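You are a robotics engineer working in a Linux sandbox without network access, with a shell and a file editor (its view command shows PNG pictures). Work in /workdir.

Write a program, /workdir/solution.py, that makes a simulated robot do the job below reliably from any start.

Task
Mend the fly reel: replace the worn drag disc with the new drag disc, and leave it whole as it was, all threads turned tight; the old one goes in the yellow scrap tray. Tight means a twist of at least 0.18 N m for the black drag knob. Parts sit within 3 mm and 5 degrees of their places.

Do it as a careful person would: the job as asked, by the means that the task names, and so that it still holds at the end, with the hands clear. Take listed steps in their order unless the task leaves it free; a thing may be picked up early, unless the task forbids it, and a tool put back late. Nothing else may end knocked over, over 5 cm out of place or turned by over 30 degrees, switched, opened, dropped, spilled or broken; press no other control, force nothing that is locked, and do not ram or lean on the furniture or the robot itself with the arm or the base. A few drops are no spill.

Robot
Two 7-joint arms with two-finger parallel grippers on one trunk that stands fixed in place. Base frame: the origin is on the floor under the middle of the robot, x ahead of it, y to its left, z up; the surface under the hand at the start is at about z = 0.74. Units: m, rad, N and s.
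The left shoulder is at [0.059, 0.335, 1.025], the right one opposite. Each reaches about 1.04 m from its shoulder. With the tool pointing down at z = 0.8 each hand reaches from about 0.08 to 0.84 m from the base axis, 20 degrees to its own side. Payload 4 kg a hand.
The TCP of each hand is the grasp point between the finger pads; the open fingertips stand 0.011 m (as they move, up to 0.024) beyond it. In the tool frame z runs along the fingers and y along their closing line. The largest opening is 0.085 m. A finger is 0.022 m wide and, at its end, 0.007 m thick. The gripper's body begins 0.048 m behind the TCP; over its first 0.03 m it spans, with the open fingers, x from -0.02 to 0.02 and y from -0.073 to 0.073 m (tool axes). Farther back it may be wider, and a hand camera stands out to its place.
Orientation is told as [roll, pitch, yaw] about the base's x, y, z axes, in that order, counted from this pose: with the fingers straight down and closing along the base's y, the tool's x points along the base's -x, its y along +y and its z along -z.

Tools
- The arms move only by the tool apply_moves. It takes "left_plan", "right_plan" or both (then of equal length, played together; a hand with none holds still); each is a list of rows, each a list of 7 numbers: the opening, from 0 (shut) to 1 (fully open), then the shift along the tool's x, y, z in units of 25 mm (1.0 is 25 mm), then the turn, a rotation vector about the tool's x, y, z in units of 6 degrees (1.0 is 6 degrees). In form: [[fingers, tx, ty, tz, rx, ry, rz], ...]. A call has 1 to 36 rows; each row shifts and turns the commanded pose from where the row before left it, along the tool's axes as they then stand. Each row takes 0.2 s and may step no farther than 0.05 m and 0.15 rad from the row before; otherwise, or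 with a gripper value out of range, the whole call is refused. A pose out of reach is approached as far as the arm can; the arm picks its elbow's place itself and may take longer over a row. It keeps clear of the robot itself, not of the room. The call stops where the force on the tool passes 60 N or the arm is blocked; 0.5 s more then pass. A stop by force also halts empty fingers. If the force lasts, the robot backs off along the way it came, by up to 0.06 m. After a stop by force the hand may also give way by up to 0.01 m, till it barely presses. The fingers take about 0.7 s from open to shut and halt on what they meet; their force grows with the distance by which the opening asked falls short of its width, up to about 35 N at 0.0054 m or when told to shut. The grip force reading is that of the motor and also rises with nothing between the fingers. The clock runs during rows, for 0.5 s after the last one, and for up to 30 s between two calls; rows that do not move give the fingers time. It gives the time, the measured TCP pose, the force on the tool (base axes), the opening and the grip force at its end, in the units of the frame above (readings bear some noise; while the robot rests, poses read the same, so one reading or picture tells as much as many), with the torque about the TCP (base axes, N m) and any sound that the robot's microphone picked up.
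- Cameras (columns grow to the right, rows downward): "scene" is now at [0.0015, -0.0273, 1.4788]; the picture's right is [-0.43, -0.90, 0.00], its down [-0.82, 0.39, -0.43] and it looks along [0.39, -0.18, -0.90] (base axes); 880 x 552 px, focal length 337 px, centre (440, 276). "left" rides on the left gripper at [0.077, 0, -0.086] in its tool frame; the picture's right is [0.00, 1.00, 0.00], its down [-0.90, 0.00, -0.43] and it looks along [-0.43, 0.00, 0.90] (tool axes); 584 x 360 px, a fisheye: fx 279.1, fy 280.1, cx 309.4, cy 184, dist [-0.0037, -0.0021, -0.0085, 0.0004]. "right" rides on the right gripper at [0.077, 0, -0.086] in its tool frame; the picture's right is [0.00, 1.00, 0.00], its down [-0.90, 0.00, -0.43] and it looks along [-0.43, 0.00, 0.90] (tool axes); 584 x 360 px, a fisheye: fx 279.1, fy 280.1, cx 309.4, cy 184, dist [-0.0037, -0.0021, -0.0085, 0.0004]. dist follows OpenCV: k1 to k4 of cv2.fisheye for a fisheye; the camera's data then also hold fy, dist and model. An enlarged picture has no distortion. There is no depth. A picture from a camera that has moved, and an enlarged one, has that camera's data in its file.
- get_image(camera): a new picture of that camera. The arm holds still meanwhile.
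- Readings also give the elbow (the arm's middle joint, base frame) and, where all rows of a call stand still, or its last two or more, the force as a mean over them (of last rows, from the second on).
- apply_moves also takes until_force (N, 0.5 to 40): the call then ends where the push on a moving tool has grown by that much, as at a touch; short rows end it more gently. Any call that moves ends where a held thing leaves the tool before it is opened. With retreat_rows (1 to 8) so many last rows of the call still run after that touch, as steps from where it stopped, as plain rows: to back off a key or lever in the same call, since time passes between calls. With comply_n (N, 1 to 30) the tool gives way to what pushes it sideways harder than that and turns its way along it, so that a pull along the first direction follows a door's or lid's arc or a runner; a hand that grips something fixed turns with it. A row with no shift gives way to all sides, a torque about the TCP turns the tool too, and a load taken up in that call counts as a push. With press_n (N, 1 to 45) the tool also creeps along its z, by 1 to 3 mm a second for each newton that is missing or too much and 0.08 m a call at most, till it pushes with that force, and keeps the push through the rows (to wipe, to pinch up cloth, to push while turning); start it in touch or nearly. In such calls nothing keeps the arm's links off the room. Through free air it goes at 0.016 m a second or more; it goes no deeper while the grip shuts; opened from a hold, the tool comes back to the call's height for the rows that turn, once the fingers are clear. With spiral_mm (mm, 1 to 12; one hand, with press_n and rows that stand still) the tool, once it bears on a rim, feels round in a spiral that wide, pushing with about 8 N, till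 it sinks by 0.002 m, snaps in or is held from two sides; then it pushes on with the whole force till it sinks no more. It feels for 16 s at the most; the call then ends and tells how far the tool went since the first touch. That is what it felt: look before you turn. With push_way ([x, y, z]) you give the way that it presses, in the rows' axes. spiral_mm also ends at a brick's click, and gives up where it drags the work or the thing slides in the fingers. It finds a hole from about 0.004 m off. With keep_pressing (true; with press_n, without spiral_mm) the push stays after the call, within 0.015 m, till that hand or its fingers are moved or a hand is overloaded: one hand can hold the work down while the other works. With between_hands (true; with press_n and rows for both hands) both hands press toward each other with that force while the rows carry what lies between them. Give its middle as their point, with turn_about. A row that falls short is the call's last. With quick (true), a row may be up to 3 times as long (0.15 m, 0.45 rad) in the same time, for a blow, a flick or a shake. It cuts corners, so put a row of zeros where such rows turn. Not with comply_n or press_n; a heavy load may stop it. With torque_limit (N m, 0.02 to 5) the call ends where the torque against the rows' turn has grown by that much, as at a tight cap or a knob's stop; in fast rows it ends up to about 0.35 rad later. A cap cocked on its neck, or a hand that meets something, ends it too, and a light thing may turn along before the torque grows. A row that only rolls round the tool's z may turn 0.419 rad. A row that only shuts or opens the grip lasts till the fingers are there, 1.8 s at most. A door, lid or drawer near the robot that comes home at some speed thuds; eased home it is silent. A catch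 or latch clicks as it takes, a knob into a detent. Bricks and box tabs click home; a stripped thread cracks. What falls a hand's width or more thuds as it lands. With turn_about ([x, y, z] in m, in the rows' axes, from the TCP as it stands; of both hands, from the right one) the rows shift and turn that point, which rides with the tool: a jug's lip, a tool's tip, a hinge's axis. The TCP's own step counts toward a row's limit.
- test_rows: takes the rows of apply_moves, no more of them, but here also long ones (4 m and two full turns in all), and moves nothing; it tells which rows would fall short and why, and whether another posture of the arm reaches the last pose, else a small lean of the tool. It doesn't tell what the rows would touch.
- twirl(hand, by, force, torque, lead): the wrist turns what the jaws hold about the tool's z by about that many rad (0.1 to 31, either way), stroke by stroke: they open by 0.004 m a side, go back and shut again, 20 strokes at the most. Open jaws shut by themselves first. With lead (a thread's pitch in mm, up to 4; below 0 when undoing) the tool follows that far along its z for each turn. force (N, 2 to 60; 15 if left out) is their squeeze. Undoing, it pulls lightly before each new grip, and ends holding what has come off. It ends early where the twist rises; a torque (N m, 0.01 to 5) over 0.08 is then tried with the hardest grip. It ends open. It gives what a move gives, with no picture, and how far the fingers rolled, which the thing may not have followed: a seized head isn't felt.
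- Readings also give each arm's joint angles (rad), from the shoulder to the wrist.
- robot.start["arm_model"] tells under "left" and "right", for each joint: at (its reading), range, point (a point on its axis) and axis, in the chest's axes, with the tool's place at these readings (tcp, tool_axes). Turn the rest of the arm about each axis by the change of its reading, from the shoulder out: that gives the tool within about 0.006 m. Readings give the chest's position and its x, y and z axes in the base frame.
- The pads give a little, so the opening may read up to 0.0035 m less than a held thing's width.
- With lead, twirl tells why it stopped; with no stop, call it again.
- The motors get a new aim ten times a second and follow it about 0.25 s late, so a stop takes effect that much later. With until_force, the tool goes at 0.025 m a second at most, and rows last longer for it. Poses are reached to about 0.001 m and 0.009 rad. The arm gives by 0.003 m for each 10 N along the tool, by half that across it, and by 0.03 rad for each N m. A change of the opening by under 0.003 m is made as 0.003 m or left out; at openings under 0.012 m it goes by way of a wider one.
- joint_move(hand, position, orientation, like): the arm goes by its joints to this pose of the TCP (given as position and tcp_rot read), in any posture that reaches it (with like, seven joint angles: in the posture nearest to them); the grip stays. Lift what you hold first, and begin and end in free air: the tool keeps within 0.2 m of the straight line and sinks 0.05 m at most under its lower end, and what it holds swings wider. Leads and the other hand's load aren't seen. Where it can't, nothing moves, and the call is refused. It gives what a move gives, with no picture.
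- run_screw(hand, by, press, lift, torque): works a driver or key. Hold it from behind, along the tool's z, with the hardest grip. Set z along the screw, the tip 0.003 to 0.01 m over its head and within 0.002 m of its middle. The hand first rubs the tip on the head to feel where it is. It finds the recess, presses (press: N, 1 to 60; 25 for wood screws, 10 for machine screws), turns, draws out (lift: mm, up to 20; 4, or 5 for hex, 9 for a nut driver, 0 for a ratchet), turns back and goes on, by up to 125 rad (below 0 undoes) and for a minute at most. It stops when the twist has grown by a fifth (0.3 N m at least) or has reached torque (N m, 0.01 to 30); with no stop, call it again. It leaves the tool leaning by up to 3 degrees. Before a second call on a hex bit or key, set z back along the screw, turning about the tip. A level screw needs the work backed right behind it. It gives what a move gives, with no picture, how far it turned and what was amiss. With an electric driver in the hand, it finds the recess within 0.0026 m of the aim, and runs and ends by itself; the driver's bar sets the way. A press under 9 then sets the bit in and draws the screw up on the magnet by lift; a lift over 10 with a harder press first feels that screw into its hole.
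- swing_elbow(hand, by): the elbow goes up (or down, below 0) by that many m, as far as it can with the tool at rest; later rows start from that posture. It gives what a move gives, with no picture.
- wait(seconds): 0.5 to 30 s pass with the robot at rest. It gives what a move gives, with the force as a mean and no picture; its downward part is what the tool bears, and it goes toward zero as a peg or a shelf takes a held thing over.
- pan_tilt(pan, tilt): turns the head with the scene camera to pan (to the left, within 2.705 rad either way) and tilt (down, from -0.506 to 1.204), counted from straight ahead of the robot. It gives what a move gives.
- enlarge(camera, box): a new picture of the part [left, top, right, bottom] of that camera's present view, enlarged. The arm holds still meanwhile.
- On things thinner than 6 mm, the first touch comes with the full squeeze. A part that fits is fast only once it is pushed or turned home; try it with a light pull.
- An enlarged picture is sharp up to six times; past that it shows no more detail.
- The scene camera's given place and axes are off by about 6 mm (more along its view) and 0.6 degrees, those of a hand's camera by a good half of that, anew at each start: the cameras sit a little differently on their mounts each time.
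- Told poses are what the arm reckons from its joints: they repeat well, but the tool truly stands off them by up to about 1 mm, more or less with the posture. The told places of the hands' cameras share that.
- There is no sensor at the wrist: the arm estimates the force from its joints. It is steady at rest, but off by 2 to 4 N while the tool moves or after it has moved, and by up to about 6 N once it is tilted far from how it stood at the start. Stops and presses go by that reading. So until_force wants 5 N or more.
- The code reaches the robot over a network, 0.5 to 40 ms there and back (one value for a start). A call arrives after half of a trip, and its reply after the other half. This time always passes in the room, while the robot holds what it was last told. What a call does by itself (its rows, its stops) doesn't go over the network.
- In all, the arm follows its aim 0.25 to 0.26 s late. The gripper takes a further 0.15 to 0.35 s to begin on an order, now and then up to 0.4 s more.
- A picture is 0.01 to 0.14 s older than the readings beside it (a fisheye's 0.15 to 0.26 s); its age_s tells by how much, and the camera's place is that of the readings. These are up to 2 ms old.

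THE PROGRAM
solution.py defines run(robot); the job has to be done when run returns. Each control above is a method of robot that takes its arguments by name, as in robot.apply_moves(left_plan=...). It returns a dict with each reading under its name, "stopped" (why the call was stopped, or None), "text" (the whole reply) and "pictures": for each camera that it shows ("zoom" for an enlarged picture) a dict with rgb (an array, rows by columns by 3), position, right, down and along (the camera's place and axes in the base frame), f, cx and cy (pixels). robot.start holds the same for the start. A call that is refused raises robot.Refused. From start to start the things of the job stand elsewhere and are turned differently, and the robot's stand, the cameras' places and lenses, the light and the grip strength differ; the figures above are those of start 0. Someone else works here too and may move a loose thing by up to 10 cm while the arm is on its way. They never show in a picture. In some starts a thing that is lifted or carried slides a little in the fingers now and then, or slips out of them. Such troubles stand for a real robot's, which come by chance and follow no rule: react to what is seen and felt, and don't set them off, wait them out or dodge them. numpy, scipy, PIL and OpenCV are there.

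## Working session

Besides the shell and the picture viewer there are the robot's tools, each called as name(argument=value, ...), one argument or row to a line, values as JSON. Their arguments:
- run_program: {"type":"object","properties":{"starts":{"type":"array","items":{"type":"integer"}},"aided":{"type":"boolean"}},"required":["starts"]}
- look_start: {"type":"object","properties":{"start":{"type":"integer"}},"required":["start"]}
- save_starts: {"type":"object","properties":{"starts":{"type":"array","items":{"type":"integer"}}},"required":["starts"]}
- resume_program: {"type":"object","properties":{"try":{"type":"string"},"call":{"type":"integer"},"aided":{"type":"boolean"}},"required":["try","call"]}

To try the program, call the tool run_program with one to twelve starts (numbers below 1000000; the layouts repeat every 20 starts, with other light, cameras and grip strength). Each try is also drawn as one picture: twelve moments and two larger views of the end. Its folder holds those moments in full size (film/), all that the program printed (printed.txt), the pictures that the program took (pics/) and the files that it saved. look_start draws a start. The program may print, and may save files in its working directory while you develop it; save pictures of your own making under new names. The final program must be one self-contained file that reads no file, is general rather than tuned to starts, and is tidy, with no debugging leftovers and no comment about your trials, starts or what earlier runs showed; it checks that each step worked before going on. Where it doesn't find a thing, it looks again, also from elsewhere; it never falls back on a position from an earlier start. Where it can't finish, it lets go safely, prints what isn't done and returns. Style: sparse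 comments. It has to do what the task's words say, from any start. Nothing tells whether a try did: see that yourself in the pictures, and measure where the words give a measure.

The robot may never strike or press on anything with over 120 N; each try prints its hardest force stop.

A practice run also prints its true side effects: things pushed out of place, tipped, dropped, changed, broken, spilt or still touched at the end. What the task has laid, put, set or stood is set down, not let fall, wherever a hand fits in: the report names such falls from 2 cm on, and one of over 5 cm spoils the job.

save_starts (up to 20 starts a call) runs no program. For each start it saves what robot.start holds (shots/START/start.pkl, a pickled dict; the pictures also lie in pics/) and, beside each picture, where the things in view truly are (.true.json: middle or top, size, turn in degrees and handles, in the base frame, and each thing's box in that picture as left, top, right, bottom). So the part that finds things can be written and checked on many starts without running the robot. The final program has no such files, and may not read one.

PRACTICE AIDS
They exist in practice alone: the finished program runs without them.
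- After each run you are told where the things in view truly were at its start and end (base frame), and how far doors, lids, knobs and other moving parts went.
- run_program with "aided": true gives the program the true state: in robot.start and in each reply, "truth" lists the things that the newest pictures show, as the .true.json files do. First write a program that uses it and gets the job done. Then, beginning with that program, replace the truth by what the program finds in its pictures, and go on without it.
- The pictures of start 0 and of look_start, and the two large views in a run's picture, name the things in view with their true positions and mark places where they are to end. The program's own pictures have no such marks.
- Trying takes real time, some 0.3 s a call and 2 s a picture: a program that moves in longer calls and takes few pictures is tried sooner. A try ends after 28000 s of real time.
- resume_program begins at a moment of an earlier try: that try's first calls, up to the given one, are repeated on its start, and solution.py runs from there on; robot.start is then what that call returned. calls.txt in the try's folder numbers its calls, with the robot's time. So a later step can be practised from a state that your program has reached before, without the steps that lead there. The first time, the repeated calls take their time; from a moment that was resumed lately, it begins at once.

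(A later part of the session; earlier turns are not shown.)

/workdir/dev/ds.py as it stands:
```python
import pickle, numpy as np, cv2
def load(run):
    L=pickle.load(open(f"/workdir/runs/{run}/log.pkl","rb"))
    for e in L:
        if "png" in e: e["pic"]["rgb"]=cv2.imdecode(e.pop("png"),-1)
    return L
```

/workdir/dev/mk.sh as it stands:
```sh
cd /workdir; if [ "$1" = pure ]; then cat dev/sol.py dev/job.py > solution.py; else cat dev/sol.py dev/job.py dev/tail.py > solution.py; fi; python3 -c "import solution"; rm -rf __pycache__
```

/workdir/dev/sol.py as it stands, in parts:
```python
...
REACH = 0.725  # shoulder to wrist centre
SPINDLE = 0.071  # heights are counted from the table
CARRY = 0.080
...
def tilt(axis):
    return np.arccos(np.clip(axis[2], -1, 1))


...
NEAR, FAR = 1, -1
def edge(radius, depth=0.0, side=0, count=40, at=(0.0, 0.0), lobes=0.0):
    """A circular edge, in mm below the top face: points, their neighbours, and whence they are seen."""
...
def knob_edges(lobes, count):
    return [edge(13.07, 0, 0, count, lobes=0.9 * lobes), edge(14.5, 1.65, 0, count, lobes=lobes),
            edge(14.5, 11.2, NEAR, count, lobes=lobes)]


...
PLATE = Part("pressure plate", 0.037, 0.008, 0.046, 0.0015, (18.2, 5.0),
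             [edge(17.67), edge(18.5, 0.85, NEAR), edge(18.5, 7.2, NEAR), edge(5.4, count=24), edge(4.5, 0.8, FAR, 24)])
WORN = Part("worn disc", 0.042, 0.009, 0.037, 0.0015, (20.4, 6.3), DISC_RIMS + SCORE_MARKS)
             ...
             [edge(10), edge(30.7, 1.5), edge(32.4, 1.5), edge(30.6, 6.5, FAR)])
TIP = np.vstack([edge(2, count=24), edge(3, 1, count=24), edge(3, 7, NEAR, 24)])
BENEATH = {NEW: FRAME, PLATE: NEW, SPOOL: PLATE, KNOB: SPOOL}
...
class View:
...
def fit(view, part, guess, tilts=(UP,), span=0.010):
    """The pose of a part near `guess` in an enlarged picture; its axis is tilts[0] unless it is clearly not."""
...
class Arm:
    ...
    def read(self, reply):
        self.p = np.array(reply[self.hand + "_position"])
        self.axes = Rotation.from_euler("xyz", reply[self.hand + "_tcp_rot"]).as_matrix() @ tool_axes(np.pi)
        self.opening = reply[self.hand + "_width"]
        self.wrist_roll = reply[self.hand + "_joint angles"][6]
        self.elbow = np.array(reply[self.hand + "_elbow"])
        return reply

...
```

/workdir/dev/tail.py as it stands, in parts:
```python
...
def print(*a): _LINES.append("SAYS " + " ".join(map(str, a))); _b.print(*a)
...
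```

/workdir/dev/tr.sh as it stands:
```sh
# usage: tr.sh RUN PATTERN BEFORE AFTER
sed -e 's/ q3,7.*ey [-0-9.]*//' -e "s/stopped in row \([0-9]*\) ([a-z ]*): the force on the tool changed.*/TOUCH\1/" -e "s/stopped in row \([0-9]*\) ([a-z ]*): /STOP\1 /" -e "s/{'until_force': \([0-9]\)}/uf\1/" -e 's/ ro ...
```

View /tmp/m.png

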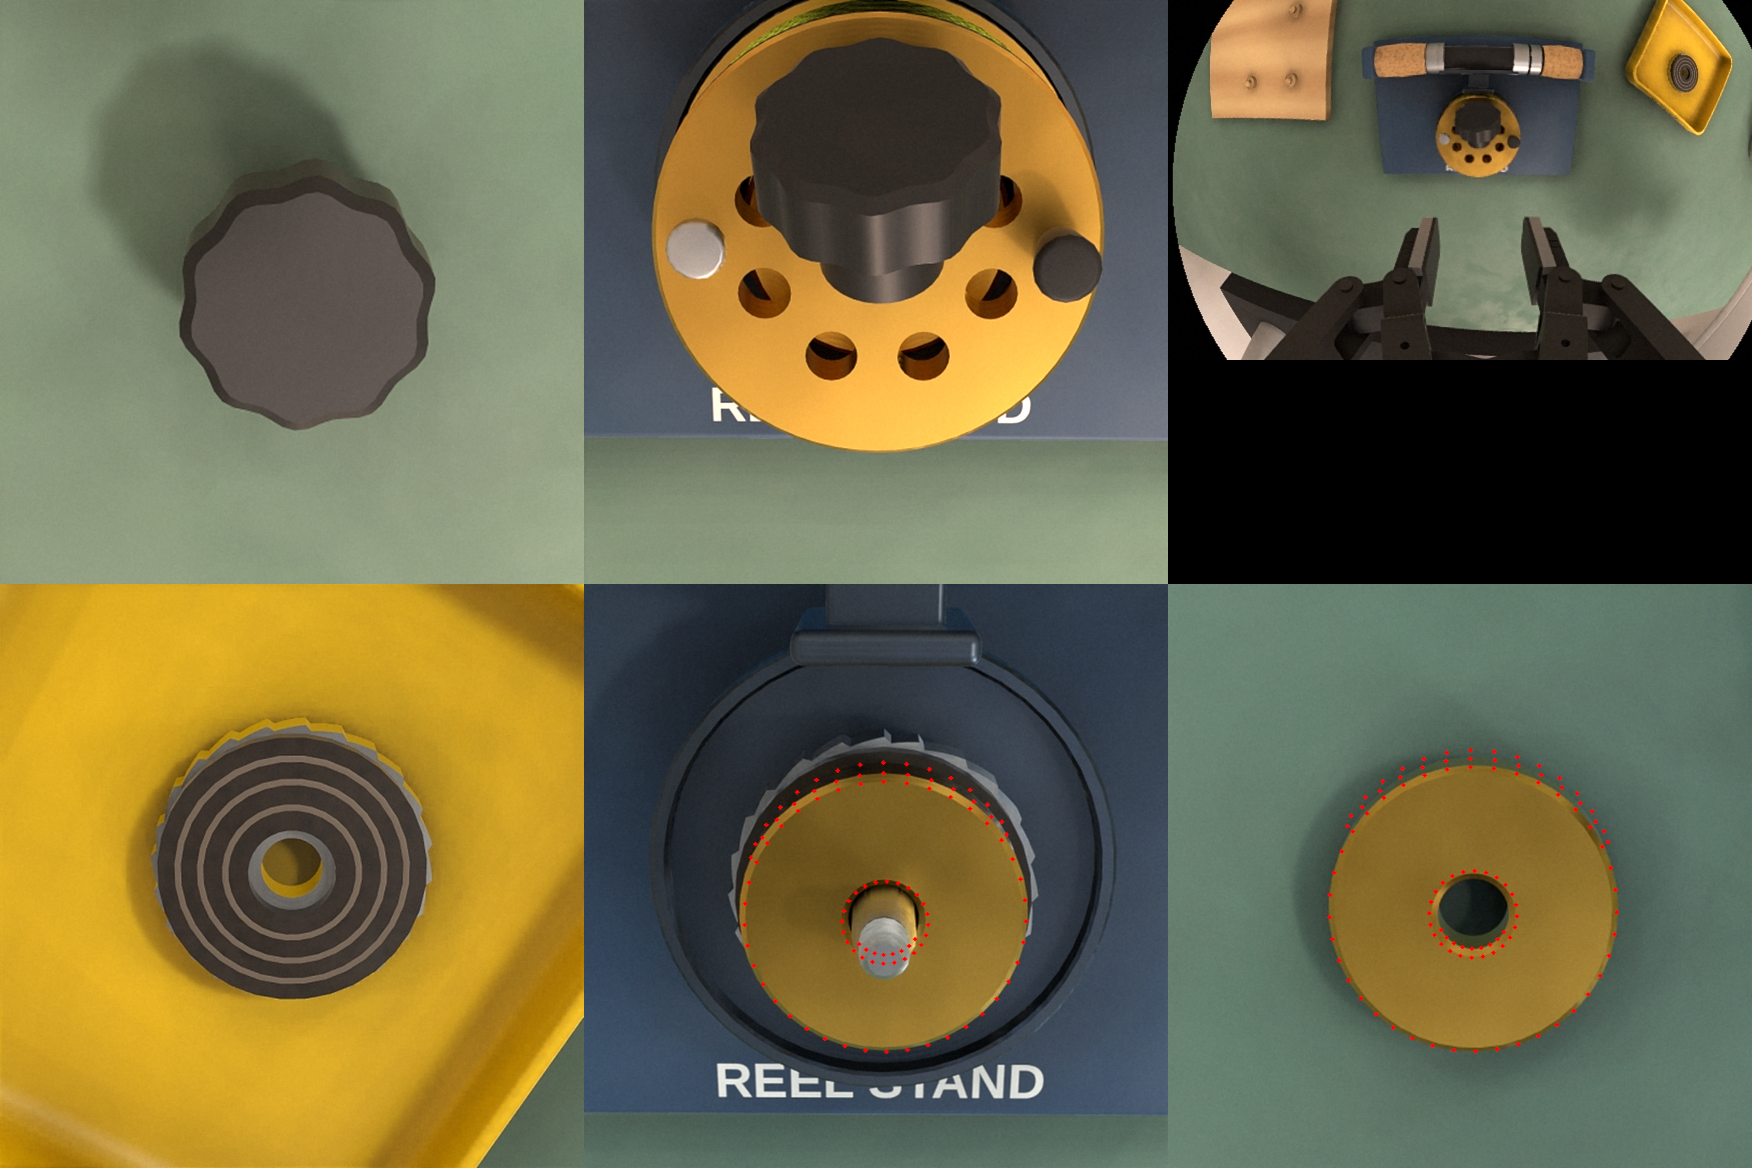

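```bash
cd /workdir && python3 - <<'E'
s=open('dev/sol.py').read()
s=s.replace("SPINDLE = 0.071 ","SPINDLE = 0.0693 ")
s=s.replace("TIP = np.vstack([edge(2, count=24), edge(3, 1, count=24), edge(3, 7, NEAR, 24)])","TIP = np.vstack([edge(1.95, count=24), edge(2.9, 1, count=24), edge(2.9, 6.9, NEAR, 24)])")
s=s.replace("[edge(17.67), edge(18.5, 0.85, NEAR), edge(18.5, 7.2, NEAR), edge(5.4, count=24), edge(4.5, 0.8, FAR, 24)])","[edge(17.6), edge(18.42, 0.85), edge(18.42, 7.2, NEAR), edge(5.35, count=24), edge(4.5, 0.8, count=24)])")
s=s.replace('''            edge(14.5, 11.2, NEAR, count, lobes=lobes)]''','''            edge(14.5, 11.2, NEAR, count, lobes=lobes)]''')
open('dev/sol.py','w').write(s)
E
cat > dev/t11.py <<'E'
import sys,glob; sys.path.insert(0,'dev')
from ds import *; from ov import *
np.set_printoptions(precision=2, suppress=True, linewidth=200)
G={}
for d in sorted(glob.glob('runs/015*'))+['runs/014_start3','runs/014_start7']:
    L=load(d[5:])
    for i,e in enumerate(L):
        for f in e.get('fits',[]):
            if f['part']!='pressure plate' or f['score']<0.45: continue
            t=[t for t in e['truth'] if t['name']==NAME['plate']]
            if not t: continue
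            P=np.array([*t[0]['centre'][:2],t[0]['foot_top_z'][0]+0.008])
            v=View(e['pic']); v.eye=f['eye']; a=fit(v,PLATE,f['guess'],f['tilts'],f['span'])
            k='held' if 'grasp' in e['tag'] else 'reel' if 'spindle' in e['tag'] else 'on' if P[2]>0.78 else 'off'
            G.setdefault(k,[]).append([*(a.top-P)*1e3,a.score,np.degrees(tilt(a.axes[:,2])),(a.top-f['top'])[2]*1e3])
for k,x in G.items():
    x=np.array(x); print(k,len(x),'min',x.min(0),'med',np.median(x,0),'max',x.max(0))
E
python3 dev/t11.py; grep -n "" runs/015_start9/calls.txt | grep -E " (48[4-9]|49[0-7])\." | cut -d: -f2 | tr '\n' ';'; grep calibrated runs/015_start9/trace.txt; M=1 W=140 sh dev/tr.sh 015_start9 "^489.6" 6 0
```

```text
on 30 min [-1.37 -1.68  0.59  0.53  0.   -1.98] med [0.22 0.34 1.43 0.59 0.   0.45] max [2.81 1.87 3.15 0.65 0.   1.63]
held 30 min [-1.93 -1.07  0.18  0.68  0.   -0.09] med [0.21 0.09 1.48 0.72 0.13 0.29] max [1.94 1.3  5.08 0.76 9.75 0.47]
off 32 min [-1.59 -1.25  0.83  0.63  0.   -6.74] med [-0.12  0.35  1.37  0.7   0.    0.84] max [2.64 1.78 3.7  0.78 0.   2.56]
reel 22 min [-1.24 -1.65  0.84  0.54  0.    0.34] med [0.2  0.39 1.33 0.59 0.   0.57] max [2.49 2.04 3.08 0.64 0.   0.91]
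212 484.7 s wait;213 484.8 s enlarge;214 486.6 s apply_moves;215 487.7 s wait;216 487.7 s enlarge;217 489.6 s apply_moves;218 490.7 s apply_moves;219 492.2 s apply_moves;220 493.6 s apply_moves;221 495.3 s apply_moves;222 496.4 s apply_moves;223 497.4 s wait;224 497.5 s enlarge;   calibrated left [ 2.2675 -1.4194 -3.0522] -> [ 0.5473 -0.0502  0.8257]
   calibrated right [-3.5005 -2.1326  5.7987] -> [ 0.5476 -0.0505  0.7853]
482.1 mount>release l p[ 0.5492 -0.0504 0.8325] w0.072 F[0.8, 2.5, -0.4] 
482.8 locate>hover>rise l p[ 0.5487 -0.0502 0.8397] w0.072 F[2.4, 1.5, -1.9] 
483.7 locate>hover l p[ 0.5233 -0.0545 0.8721] w0.072 F[1.4, 3.2, -1.0] 
@49 fit spool n1 score 0.71 top [ 0.5482 -0.0504 0.8021] d [ 0.1 0.4 -0.2] tilt 0.0 spin 8 err [0.2 1.6 0.1] tilt 0
486.6 tighten>locate>hover l p[ 0.3944 -0.071 0.8655] w0.072 F[2.4, 1.2, -0.2] 
@50 fit drag knob n1 score 0.73 top [ 0.419 -0.0682 0.7645] d [-0.1 -0.3 -0. ] tilt 0.0 spin 148 err [-0. 1.8 0.5] tilt 0
489.6 tighten>pick>jaws l p[ 0.3945 -0.0712 0.8651] w0.0454 F[1.5, 1.3, 1.4] 
```

```bash
cd /workdir && cat dev/sol.py
```

```text
"""Mends the fly reel: swaps its worn drag disc for the new one."""
from collections import namedtuple
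from operator import attrgetter

import cv2
import numpy as np
from scipy.optimize import minimize
from scipy.spatial.transform import Rotation

UP = np.array([0.0, 0.0, 1.0])
DOWN = -UP
FLAT = np.array([1.0, 1.0, 0.0])
TABLE = 0.74
OPEN = 0.085
WRIST = 0.3095  # TCP to wrist centre
REACH = 0.725  # shoulder to wrist centre
SPINDLE = 0.0693  # heights are counted from the table
CARRY = 0.080
THREAD = 0.068  # foot of the knob as it meets the thread
KNOB_GRIP = 0.013  # TCP above the knob while it is turned
TORQUE = 0.4
STAND_SIZE = (0.125, 0.180)
STAND_AXIS = -0.0137  # spindle, ahead of the stand's middle
ROD = 0.062  # rod, ahead of the spindle
TRAY_SIZE = (0.110, 0.120)
TRAY_FLOOR, TRAY_RIM = 0.004, 0.022
TRAVEL = 0.125  # TCP of an empty hand
GOOD_FIT = 0.4


class Trouble(Exception):
    """A step went wrong and may be tried again."""


class GiveUp(Exception):
    """A step cannot be done."""


def unit(v):
    return v / np.linalg.norm(v, axis=-1, keepdims=True)


def wrap(angle):
    return (angle + np.pi) % (2 * np.pi) - np.pi


def ahead(heading):
    return np.array([np.cos(heading), np.sin(heading), 0.0])


def bearing(v):
    return np.arctan2(v[1], v[0])


def apart(a, b):
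    return np.hypot(a[0] - b[0], a[1] - b[1])


def turn(vector):
    return Rotation.from_rotvec(vector).as_matrix()


def swing(a, b):
    """The smallest rotation from direction a to direction b."""
    axis = np.cross(a, b)
    sine = np.linalg.norm(axis)
    return turn(axis / max(sine, 1e-12) * np.arctan2(sine, a @ b))


def leaning(heading, lean):
    return np.sin(lean) * ahead(heading) + np.cos(lean) * DOWN


def tool_axes(heading, way=DOWN):
    """Fingers along `way`, the camera's side towards `heading`."""
    return swing(DOWN, way) @ np.column_stack([ahead(heading), ahead(heading - np.pi / 2), DOWN])


def over(p, height=TRAVEL):
    return p * FLAT + (TABLE + height) * UP


def tilt(axis):
    return np.arccos(np.clip(axis[2], -1, 1))


def fingers(part, p, heading):
    """Where the open fingers come down beside a part."""
    return [p + side * (part.width / 2 + 0.012) * ahead(heading + np.pi / 2) for side in (1, -1)]


def fingertip(opening):
    """How far the fingertips stand beyond the TCP."""
    return np.sqrt(0.05715 ** 2 - (0.03716 - (OPEN - opening) / 2) ** 2) - 0.03242


# Shapes of the parts

NEAR, FAR = 1, -1


def edge(radius, depth=0.0, side=0, count=40, at=(0.0, 0.0), lobes=0.0):
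    """A circular edge, in mm below the top face: points, their neighbours, and whence they are seen."""
    def points(angle):
        r = radius + lobes * np.cos(10 * angle)
        return np.column_stack([at[0] + r * np.cos(angle), at[1] + r * np.sin(angle), 0 * r - depth]) / 1000

    angle = np.linspace(0, 2 * np.pi, count, endpoint=False)
    return np.column_stack([points(angle), points(angle + 0.02), side * np.cos(angle), side * np.sin(angle)])


def knob_edges(lobes, count):
    return [edge(13.07, 0, 0, count, lobes=0.9 * lobes), edge(14.5, 1.65, 0, count, lobes=lobes),
            edge(14.5, 11.2, NEAR, count, lobes=lobes)]


class Part:
    def __init__(self, name, width, height, seat, bite, radii, rough, exact=None):
        self.name, self.width, self.height, self.seat = name, width, height, seat
        self.bite = bite  # fingertips above the foot when gripping
        self.radii = radii
        self.round = exact is None
        self.rough = np.vstack(rough)
        self.exact = np.vstack(exact or rough)


SPOOL_RIMS = [edge(29.5), edge(30, 0.5, NEAR), edge(30, 2, NEAR), edge(4.7, count=16)]
SPOOL_MARKS = [edge(3.62, count=10, at=16.55 * ahead(a)) for a in np.radians(np.arange(22.5, 360, 45))]
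SPOOL_MARKS += [edge(3.8, -1.5, count=12, at=(0, 24)), edge(3.7, -10, count=12, at=(0, -24))]
DISC_RIMS = [edge(19.85), edge(19.85, 3, NEAR), edge(6.47, count=24), edge(6.47, 3, FAR, 24), edge(4.53, 3, FAR, 24)]
SCORE_MARKS = [edge(r + d, -0.1, count=16) for r in (9.92, 13.4, 16.87) for d in (-0.4, 0.4)]

KNOB = Part("drag knob", 0.029, 0.024, 0.062, 0.013, (14.3,), knob_edges(0, 40), knob_edges(0.45, 80))
SPOOL = Part("spool", 0.060, 0.025, 0.037, 0.007, (29.8,), SPOOL_RIMS, SPOOL_RIMS + SPOOL_MARKS)
PLATE = Part("pressure plate", 0.037, 0.008, 0.046, 0.0015, (18.2, 5.0),
             [edge(17.6), edge(18.42, 0.85), edge(18.42, 7.2, NEAR), edge(5.35, count=24), edge(4.5, 0.8, count=24)])
WORN = Part("worn disc", 0.042, 0.009, 0.037, 0.0015, (20.4, 6.3), DISC_RIMS + SCORE_MARKS)
NEW = Part("new disc", 0.042, 0.009, 0.037, 0.0015, (20.2, 6.3), DISC_RIMS)
FRAME = Part("reel frame", 0.066, 0.0, 0.037, 0.0, (10.0, 31.5),
             [edge(10), edge(30.7, 1.5), edge(32.4, 1.5), edge(30.6, 6.5, FAR)])
TIP = np.vstack([edge(1.95, count=24), edge(2.9, 1, count=24), edge(2.9, 6.9, NEAR, 24)])
BENEATH = {NEW: FRAME, PLATE: NEW, SPOOL: PLATE, KNOB: SPOOL}

TILTS = [UP] + [-leaning(heading, 0.4) for heading in np.radians(range(0, 360, 60))]

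Pose = namedtuple("Pose", "top axes score")  # top: middle of the top face
score_of = attrgetter("score")


# Vision

class View:
    def __init__(self, picture, shift=0.0):
        self.lens = picture
        self.rgb = picture["rgb"]
        self.eye = np.array(picture["position"], float) + shift
        self.axes = np.array([picture[key] for key in ("right", "down", "along")], float)

    def project(self, points):
        lens = self.lens
        x, y, z = np.moveaxis(np.float32(points - self.eye) @ np.float32(self.axes.T), -1, 0)
        if lens.get("model") == "fisheye":
            r = np.hypot(x, y) + 1e-9
            angle = np.arctan2(r, z)
            scale = angle * np.polyval([*lens["dist"][::-1], 1], angle ** 2) / r
        else:
            scale = 1 / np.maximum(z, 1e-3)
        return np.float32(np.stack([lens["cx"] + lens["f"] * x * scale,
                                    lens["cy"] + lens.get("fy", lens["f"]) * y * scale], -1))

    def box(self, points):
        """The part of the picture that shows these points."""
        pixels = self.project(np.array(points))
        size = np.array(self.rgb.shape[1::-1])
        low = np.clip(pixels.min(0), 0, size - 24)
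        return [int(v) for v in (*low, *np.clip(pixels.max(0), low + 24, size))]

    def from_above(self, grid):
        return cv2.remap(self.rgb, self.project(grid), None, cv2.INTER_LINEAR)


def plane(centre, half, step):
    span = np.arange(-half, half + step / 2, step)
    return centre + np.stack(np.broadcast_arrays(span[None, :], span[:, None], 0), -1)


def gradients(rgb, blur):
    """Products xx, xy, yy of the gradients, summed over the colours."""
    light = cv2.GaussianBlur(np.log(np.float32(rgb) + 20), (0, 0), blur)
    x, y = cv2.Sobel(light, -1, 1, 0) * blur / 8, cv2.Sobel(light, -1, 0, 1) * blur / 8
    return np.float32(np.dstack([(x * x).sum(2), (x * y).sum(2), (y * y).sum(2)]))


def support(view, field, edges, top, axes, shifts=np.zeros((1, 3))):
    """How well the picture bears out these edges, up to 1, for each shift of the pose."""
    points = top + edges[:, :3] @ axes.T
    x, y = unit(view.project(top + edges[:, 3:6] @ axes.T) - view.project(points) + 1e-6).T
    xx, xy, yy = cv2.split(cv2.remap(field, view.project(points + shifts[:, None]), None, cv2.INTER_LINEAR))
    along = np.sqrt(np.abs(xx * x * x + 2 * xy * x * y + yy * y * y))
    across = np.sqrt(np.abs(xx * y * y - 2 * xy * x * y + yy * x * x))
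    return ((across - along) / (across + along + 0.03)).mean(1)


def visible(edges, view, top, axes):
    facing = edges[:, 6:] @ unit(((view.eye - top) @ axes)[:2])
    return edges[(facing > 0.45) | ~edges[:, 6:].any(1)]


def refine(view, field, part, top, axes, free_tilt):
    edges = visible(part.exact, view, top, axes)
    ray = unit(top - view.eye)
    moves = np.array([view.axes[0], np.cross(ray, view.axes[0]), 5 * ray]) / 1000
    turns = 0.05 * np.eye(3)[[free_tilt, free_tilt, not part.round]]

    def pose(x):
        return top + x[:3] @ moves, axes @ turn(x[3:] @ turns)

    count = 3 + len(turns)
    simplex = np.vstack([np.zeros(count), 0.25 * np.eye(count)])
    best = minimize(lambda x: -support(view, field, edges, *pose(x))[0], simplex[0], method="Nelder-Mead",
                    options=dict(initial_simplex=simplex, xatol=0.02, fatol=1e-4, maxfev=400))
    return Pose(*pose(best.x), -best.fun)


def fit(view, part, guess, tilts=(UP,), span=0.010):
    """The pose of a part near `guess` in an enlarged picture; its axis is tilts[0] unless it is clearly not."""
    ray = unit(guess - view.eye)
    pixels_per_mm = view.lens["f"] / (1000 * (guess - view.eye) @ view.axes[2])
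    coarse, fine = (gradients(view.rgb, max(1.0, mm * pixels_per_mm)) for mm in (0.35, 0.16))
    across = unit(np.cross(ray, view.axes[0]))
    shifts = plane(np.zeros(3), span, 0.0006).reshape(-1, 3) @ np.array([np.cross(across, ray), across, ray])

    def scan(axis):
        axes = swing(UP, axis)
        edges = visible(part.rough, view, guess, axes)
        for top in guess + np.arange(-0.012, 0.0121, 0.003)[:, None] * ray:
            scores = support(view, coarse, edges, top, axes, shifts)
            yield Pose(top + shifts[scores.argmax()], axes, scores.max())

    def polish(starts, free_tilt):
        for top, axes, _ in sorted(starts, key=score_of)[-4:]:
            if not part.round:
                spins = axes @ turn(np.radians(np.arange(0, 360, 2.5))[:, None] * UP)
                axes = max(spins, key=lambda a: support(view, coarse, visible(part.exact, view, top, a), top, a)[0])
            top, axes, _ = refine(view, coarse, part, top, axes, free_tilt)
            yield refine(view, fine, part, top, axes, free_tilt)

    starts = [list(scan(axis)) for axis in tilts]
    straight = max(polish(starts[0], False), key=score_of)
    tilted = max(polish(sum(starts, []), True), key=score_of)
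    pose = tilted if tilted.score > straight.score + 0.04 else straight
    if part in (NEW, WORN):
        red, _, blue = np.median(view.from_above(pose.top + edge(15)[None, :, :3] @ pose.axes.T)[0], 0) + 8
        if (red > 1.58 * blue) != (part is NEW):
            return pose._replace(score=0.0)
    return pose


def spindle_tip(view, guess):
    shifts = plane(np.zeros(3), 0.0012, 0.0001).reshape(-1, 3)
    scores = support(view, gradients(view.rgb, 1.5), visible(TIP, view, guess, np.eye(3)), guess, np.eye(3), shifts)
    return guess + shifts[scores.argmax()] * (scores.max() > 0.3)


def circles(view, part, centre, half, heights, count=4):
    """Likely places of a part's top face in a wide picture, best first."""
    x, y, _ = np.moveaxis(plane(np.zeros(3), 36, 1), -1, 0)
    rings = [np.exp(-((np.hypot(x, y) - r) / 0.7) ** 2) for r in part.radii]
    kernel = sum(ring / ring.sum() for ring in rings) / len(rings) * np.exp(2j * np.arctan2(y, x))
    found = []
    for height in heights:
        grid = plane(centre * FLAT + height * UP, half, 0.001)
        xx, xy, yy = cv2.split(gradients(view.from_above(grid), 0.8))
        total = xx + yy + 0.03 ** 2
        scores = cv2.filter2D((xx - yy) / total, -1, kernel.real) + cv2.filter2D(2 * xy / total, -1, kernel.imag)
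        peaks = (scores == cv2.dilate(scores, np.ones((21, 21)))) & (scores > 0.15)
        found += zip(scores[peaks], grid[peaks])
    places = []
    for _, place in sorted(found, key=lambda item: -item[0]):
        if len(places) < count and all(unit(place - view.eye) @ unit(p - view.eye)
                                       < np.cos(0.008 / np.linalg.norm(p - view.eye)) for p in places):
            places.append(place)
    return places


class ColourMap:
    """The table seen from above, sorted by colour relative to its green top."""
    STEP = 0.002

    def __init__(self, view, centre, half):
        self.grid = plane(centre, half, self.STEP)
        rgb = view.from_above(self.grid)
        light = np.log(cv2.GaussianBlur(np.float32(rgb), (0, 0), 1) + 8)
        red, blue = light[..., 0] - light[..., 1], light[..., 2] - light[..., 1]
        top = (red < 0.05) & (blue < 0.05) & (blue > -0.6) & (red + blue < -0.12)
        if top.any():
            red, blue = red - np.median(red[top]), blue - np.median(blue[top])
        self.green = np.hypot(red, blue) < 0.12
        self.blue = (blue > 0.2) & (np.abs(red) < 0.16) & rgb.any(2)
        self.yellow = (blue < -0.65) & (red > 0.2) & (red < 0.7)

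    def rectangle(self, colour, size):
        """Middle and heading of a rectangle of that colour on the table, or None."""
        signed = np.float32(getattr(self, colour)) - np.float32(self.green)
        offsets = plane(np.zeros(3), 0.13, self.STEP)
        best = (0.6, None)
        for heading in np.radians(np.arange(-88, 89, 2)):
            beyond = np.maximum(np.abs(offsets @ ahead(heading)) - size[0] / 2,
                                np.abs(offsets @ ahead(heading + np.pi / 2)) - size[1] / 2)
            inside, around = beyond < 0, (beyond > 0) & (beyond < 0.02)
            scores = cv2.filter2D(signed, -1, inside / inside.sum() - around / around.sum())
            if scores.max() > best[0]:
                best = scores.max(), (self.grid.reshape(-1, 3)[scores.argmax()], heading)
        return best[1]

    def clearance(self):
        green = cv2.medianBlur(np.uint8(self.green), 5)
        return cv2.distanceTransform(green, cv2.DIST_L2, 5) * self.STEP


# Motion

class Arm:
    def __init__(self, robot, hand):
        self.robot, self.hand = robot, hand
        self.side = 1 if hand == "left" else -1
        self.shoulder = np.array([0.059, 0.335 * self.side, 1.025])
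        self.read(robot.start)
        self.resync()
        self.grip = min(1.0, self.opening / OPEN)
        self.camera = View(robot.start["pictures"][hand])
        self.camera_eye = (self.camera.eye - self.p) @ self.axes
        self.camera_axes = self.camera.axes @ self.axes
        self.camera_error = np.zeros(3)
        self.calibrated = self.resting = self.settled = False

    def read(self, reply):
        self.p = np.array(reply[self.hand + "_position"])
        self.axes = Rotation.from_euler("xyz", reply[self.hand + "_tcp_rot"]).as_matrix() @ tool_axes(np.pi)
        self.opening = reply[self.hand + "_width"]
        self.wrist_roll = reply[self.hand + "_joint angles"][6]
        self.elbow = np.array(reply[self.hand + "_elbow"])
        return reply

    def resync(self):
        self.aim, self.aim_axes = self.p, self.axes

    def stretch(self, p, way=DOWN):
        return np.linalg.norm(p - WRIST * way - self.shoulder, axis=-1)

    def azimuth(self, p):
        return bearing(p - self.shoulder)

    def lean_for(self, p):
        """The least outward lean of the fingers that brings p within reach."""
        leans = np.arange(0, 0.6, 0.02)
        return next((a for a in leans if self.stretch(p, leaning(self.azimuth(p), a)) <= REACH), np.inf)

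    def drawn_in(self, p, way=DOWN):
        while self.stretch(p, way) > REACH and apart(p, self.shoulder) > 0.3:
            p = p - 0.002 * ahead(self.azimuth(p))
        return p

    @property
    def heading(self):
        """Counted so that a turn to any other heading stays within the wrist's range."""
        rough = self.azimuth(self.aim) - self.side * self.wrist_roll
        return rough + wrap(bearing(swing(self.aim_axes[:, 2], DOWN) @ self.aim_axes[:, 0]) - rough)

    def play(self, rows, **options):
        self.resting = self.settled = False
        rows = [[float(v) for v in row] for row in rows]
        for i in range(0, len(rows), 36):
            reply = self.read(self.robot.apply_moves(**{self.hand + "_plan": rows[i:i + 36]}, **options))
            stop = reply["stopped"]
            if stop and "changed by as much" in stop:
                return True
            if stop or any("out of reach" in key for key in reply):
                self.resync()
                raise Trouble(stop or f"the {self.hand} arm fell short")
        return False

    def go(self, p, heading=None, way=DOWN, step=0.035, **options):
        """Moves in a straight line; tells whether a touch ended the move."""
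        first, first_way = self.heading, self.aim_axes[:, 2]
        last = first if heading is None else self.azimuth(p) + np.clip(wrap(heading - self.azimuth(p)), -2.8, 2.8)
        shift = p - self.aim
        angle = abs(last - first) + 1.1 * np.linalg.norm(way - first_way)
        count = int(max(np.linalg.norm(shift) / step, angle / 0.13)) + 1
        frames = [tool_axes(first + t * (last - first), unit(first_way + t * (way - first_way)))
                  for t in np.linspace(0, 1, count + 1)]
        touched = self.play([[self.grip, *(shift @ a / count / 0.025),
                              *(Rotation.from_matrix(a.T @ b).as_rotvec() / np.radians(6))]
                             for a, b in zip(frames, frames[1:])], **options)
        if touched:
            self.aim = self.aim + unit(shift) * ((self.p - self.aim) @ unit(shift))
        else:
            self.aim = p + 0.3 * (self.p - p)
        self.aim_axes = frames[-1] @ turn(0.3 * Rotation.from_matrix(frames[-1].T @ self.axes).as_rotvec())
        self.way = way
        return touched

    def lower(self, p, force=6, step=0.002):
        return self.go(p, way=self.way, step=step, until_force=force)

    def feel_around(self):
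        self.play([[self.grip, 0, 0, 0, 0, 0, 0]], press_n=8, spiral_mm=2, push_way=list(DOWN @ self.axes))
        self.resync()

    def rise(self, height, step=0.015):
        if self.aim[2] < height:
            way = self.aim_axes[:, 2]
            self.go(self.drawn_in(self.aim * FLAT + height * UP, way), way=way, step=step)

    def jaws(self, opening):
        self.grip = min(1.0, opening / OPEN)
        self.play([[self.grip, 0, 0, 0, 0, 0, 0]])

    def twirl(self, **options):
        self.resting = self.settled = False
        reply = self.read(self.robot.twirl(hand=self.hand, **options))
        self.resync()
        self.grip = min(1.0, self.opening / OPEN)
        return reply["stopped"] or ""

    def rest(self):
        if not self.resting:
            self.rise(TABLE + 0.14, step=0.03)
            self.go(np.array([0.35, 0.38 * self.side, 1.0]), 0.0)
            self.resting = True

    def picture(self, around=None, radius=None):
        """A picture from the hand: the whole view, or enlarged around a point."""
        if not self.settled:
            self.read(self.robot.wait(seconds=0.5))
            self.settled = True
        if around is None:
            return View(self.robot.get_image(camera=self.hand)["pictures"][self.hand], self.axes @ self.camera_error)
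        self.camera.eye = self.p + self.axes @ (self.camera_eye + self.camera_error)
        self.camera.axes = self.camera_axes @ self.axes.T
        box = self.camera.box([around + radius * ahead(a) for a in np.arange(0, 2 * np.pi, 0.4)])
        reply = self.robot.enlarge(camera=self.hand, box=box)
        return View(reply["pictures"]["zoom"], self.axes @ self.camera_error)

    def examine(self, part, guess, tilts=(UP,), span=0.010):
        pose = fit(self.picture(guess, part.width / 2 + span + 0.002), part, guess, tilts, span)
        return pose if pose.score > GOOD_FIT else None

    def posture(self, p, heading, lean=0.0):
        """Heading and way of the fingers for working at p."""
        lean = max(lean, min(self.lean_for(p + 0.02 * UP), 0.6))
        return (self.azimuth(p), leaning(self.azimuth(p), lean)) if lean else (heading, DOWN)

    def hover(self, p, heading, way=DOWN, back=0.025):
        """Brings the camera over p."""
        self.rise(TABLE + 0.10, step=0.03)
        target = p - tool_axes(heading, way) @ [back, 0, 0.07]
        self.go(self.drawn_in(over(target, max(TRAVEL, target[2] - TABLE)), way), heading, way)
        if abs((self.elbow - self.shoulder) @ ahead(self.azimuth(self.p) + np.pi / 2)) > 0.12:
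            self.read(self.robot.swing_elbow(hand=self.hand, by=0.15))
            self.resync()

    def calibrate(self, part, top):
        """Finds how far the camera sits off its told place, by viewing one part from several sides."""
        azimuth, terms, seen = self.azimuth(top), [], []
        for heading, lean in ((azimuth + 1.3, 0.0), (azimuth - 1.3, 0.0), (azimuth, 0.5)):
            way = leaning(azimuth, lean)
            target = top - tool_axes(heading, way) @ [0.02, 0, 0.07]
            self.go(self.drawn_in(over(target, max(0.10, target[2] - TABLE)), way), heading, way)
            pose = self.examine(part, top, span=0.016)
            if pose is None:
                raise Trouble(f"the {part.name} went out of sight")
            terms.append(np.hstack([-self.axes, np.eye(3)]))
            seen.append(pose.top)
        terms, seen = np.vstack(terms), np.hstack(seen)
        solution = np.linalg.lstsq(terms, seen, rcond=None)[0]
        if np.abs(terms @ solution - seen).max() > 0.002:
            raise Trouble(f"the views of the {part.name} disagree")
        self.camera_error = self.camera_error + solution[:3]
        self.calibrated = True
        return solution[3:]
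```

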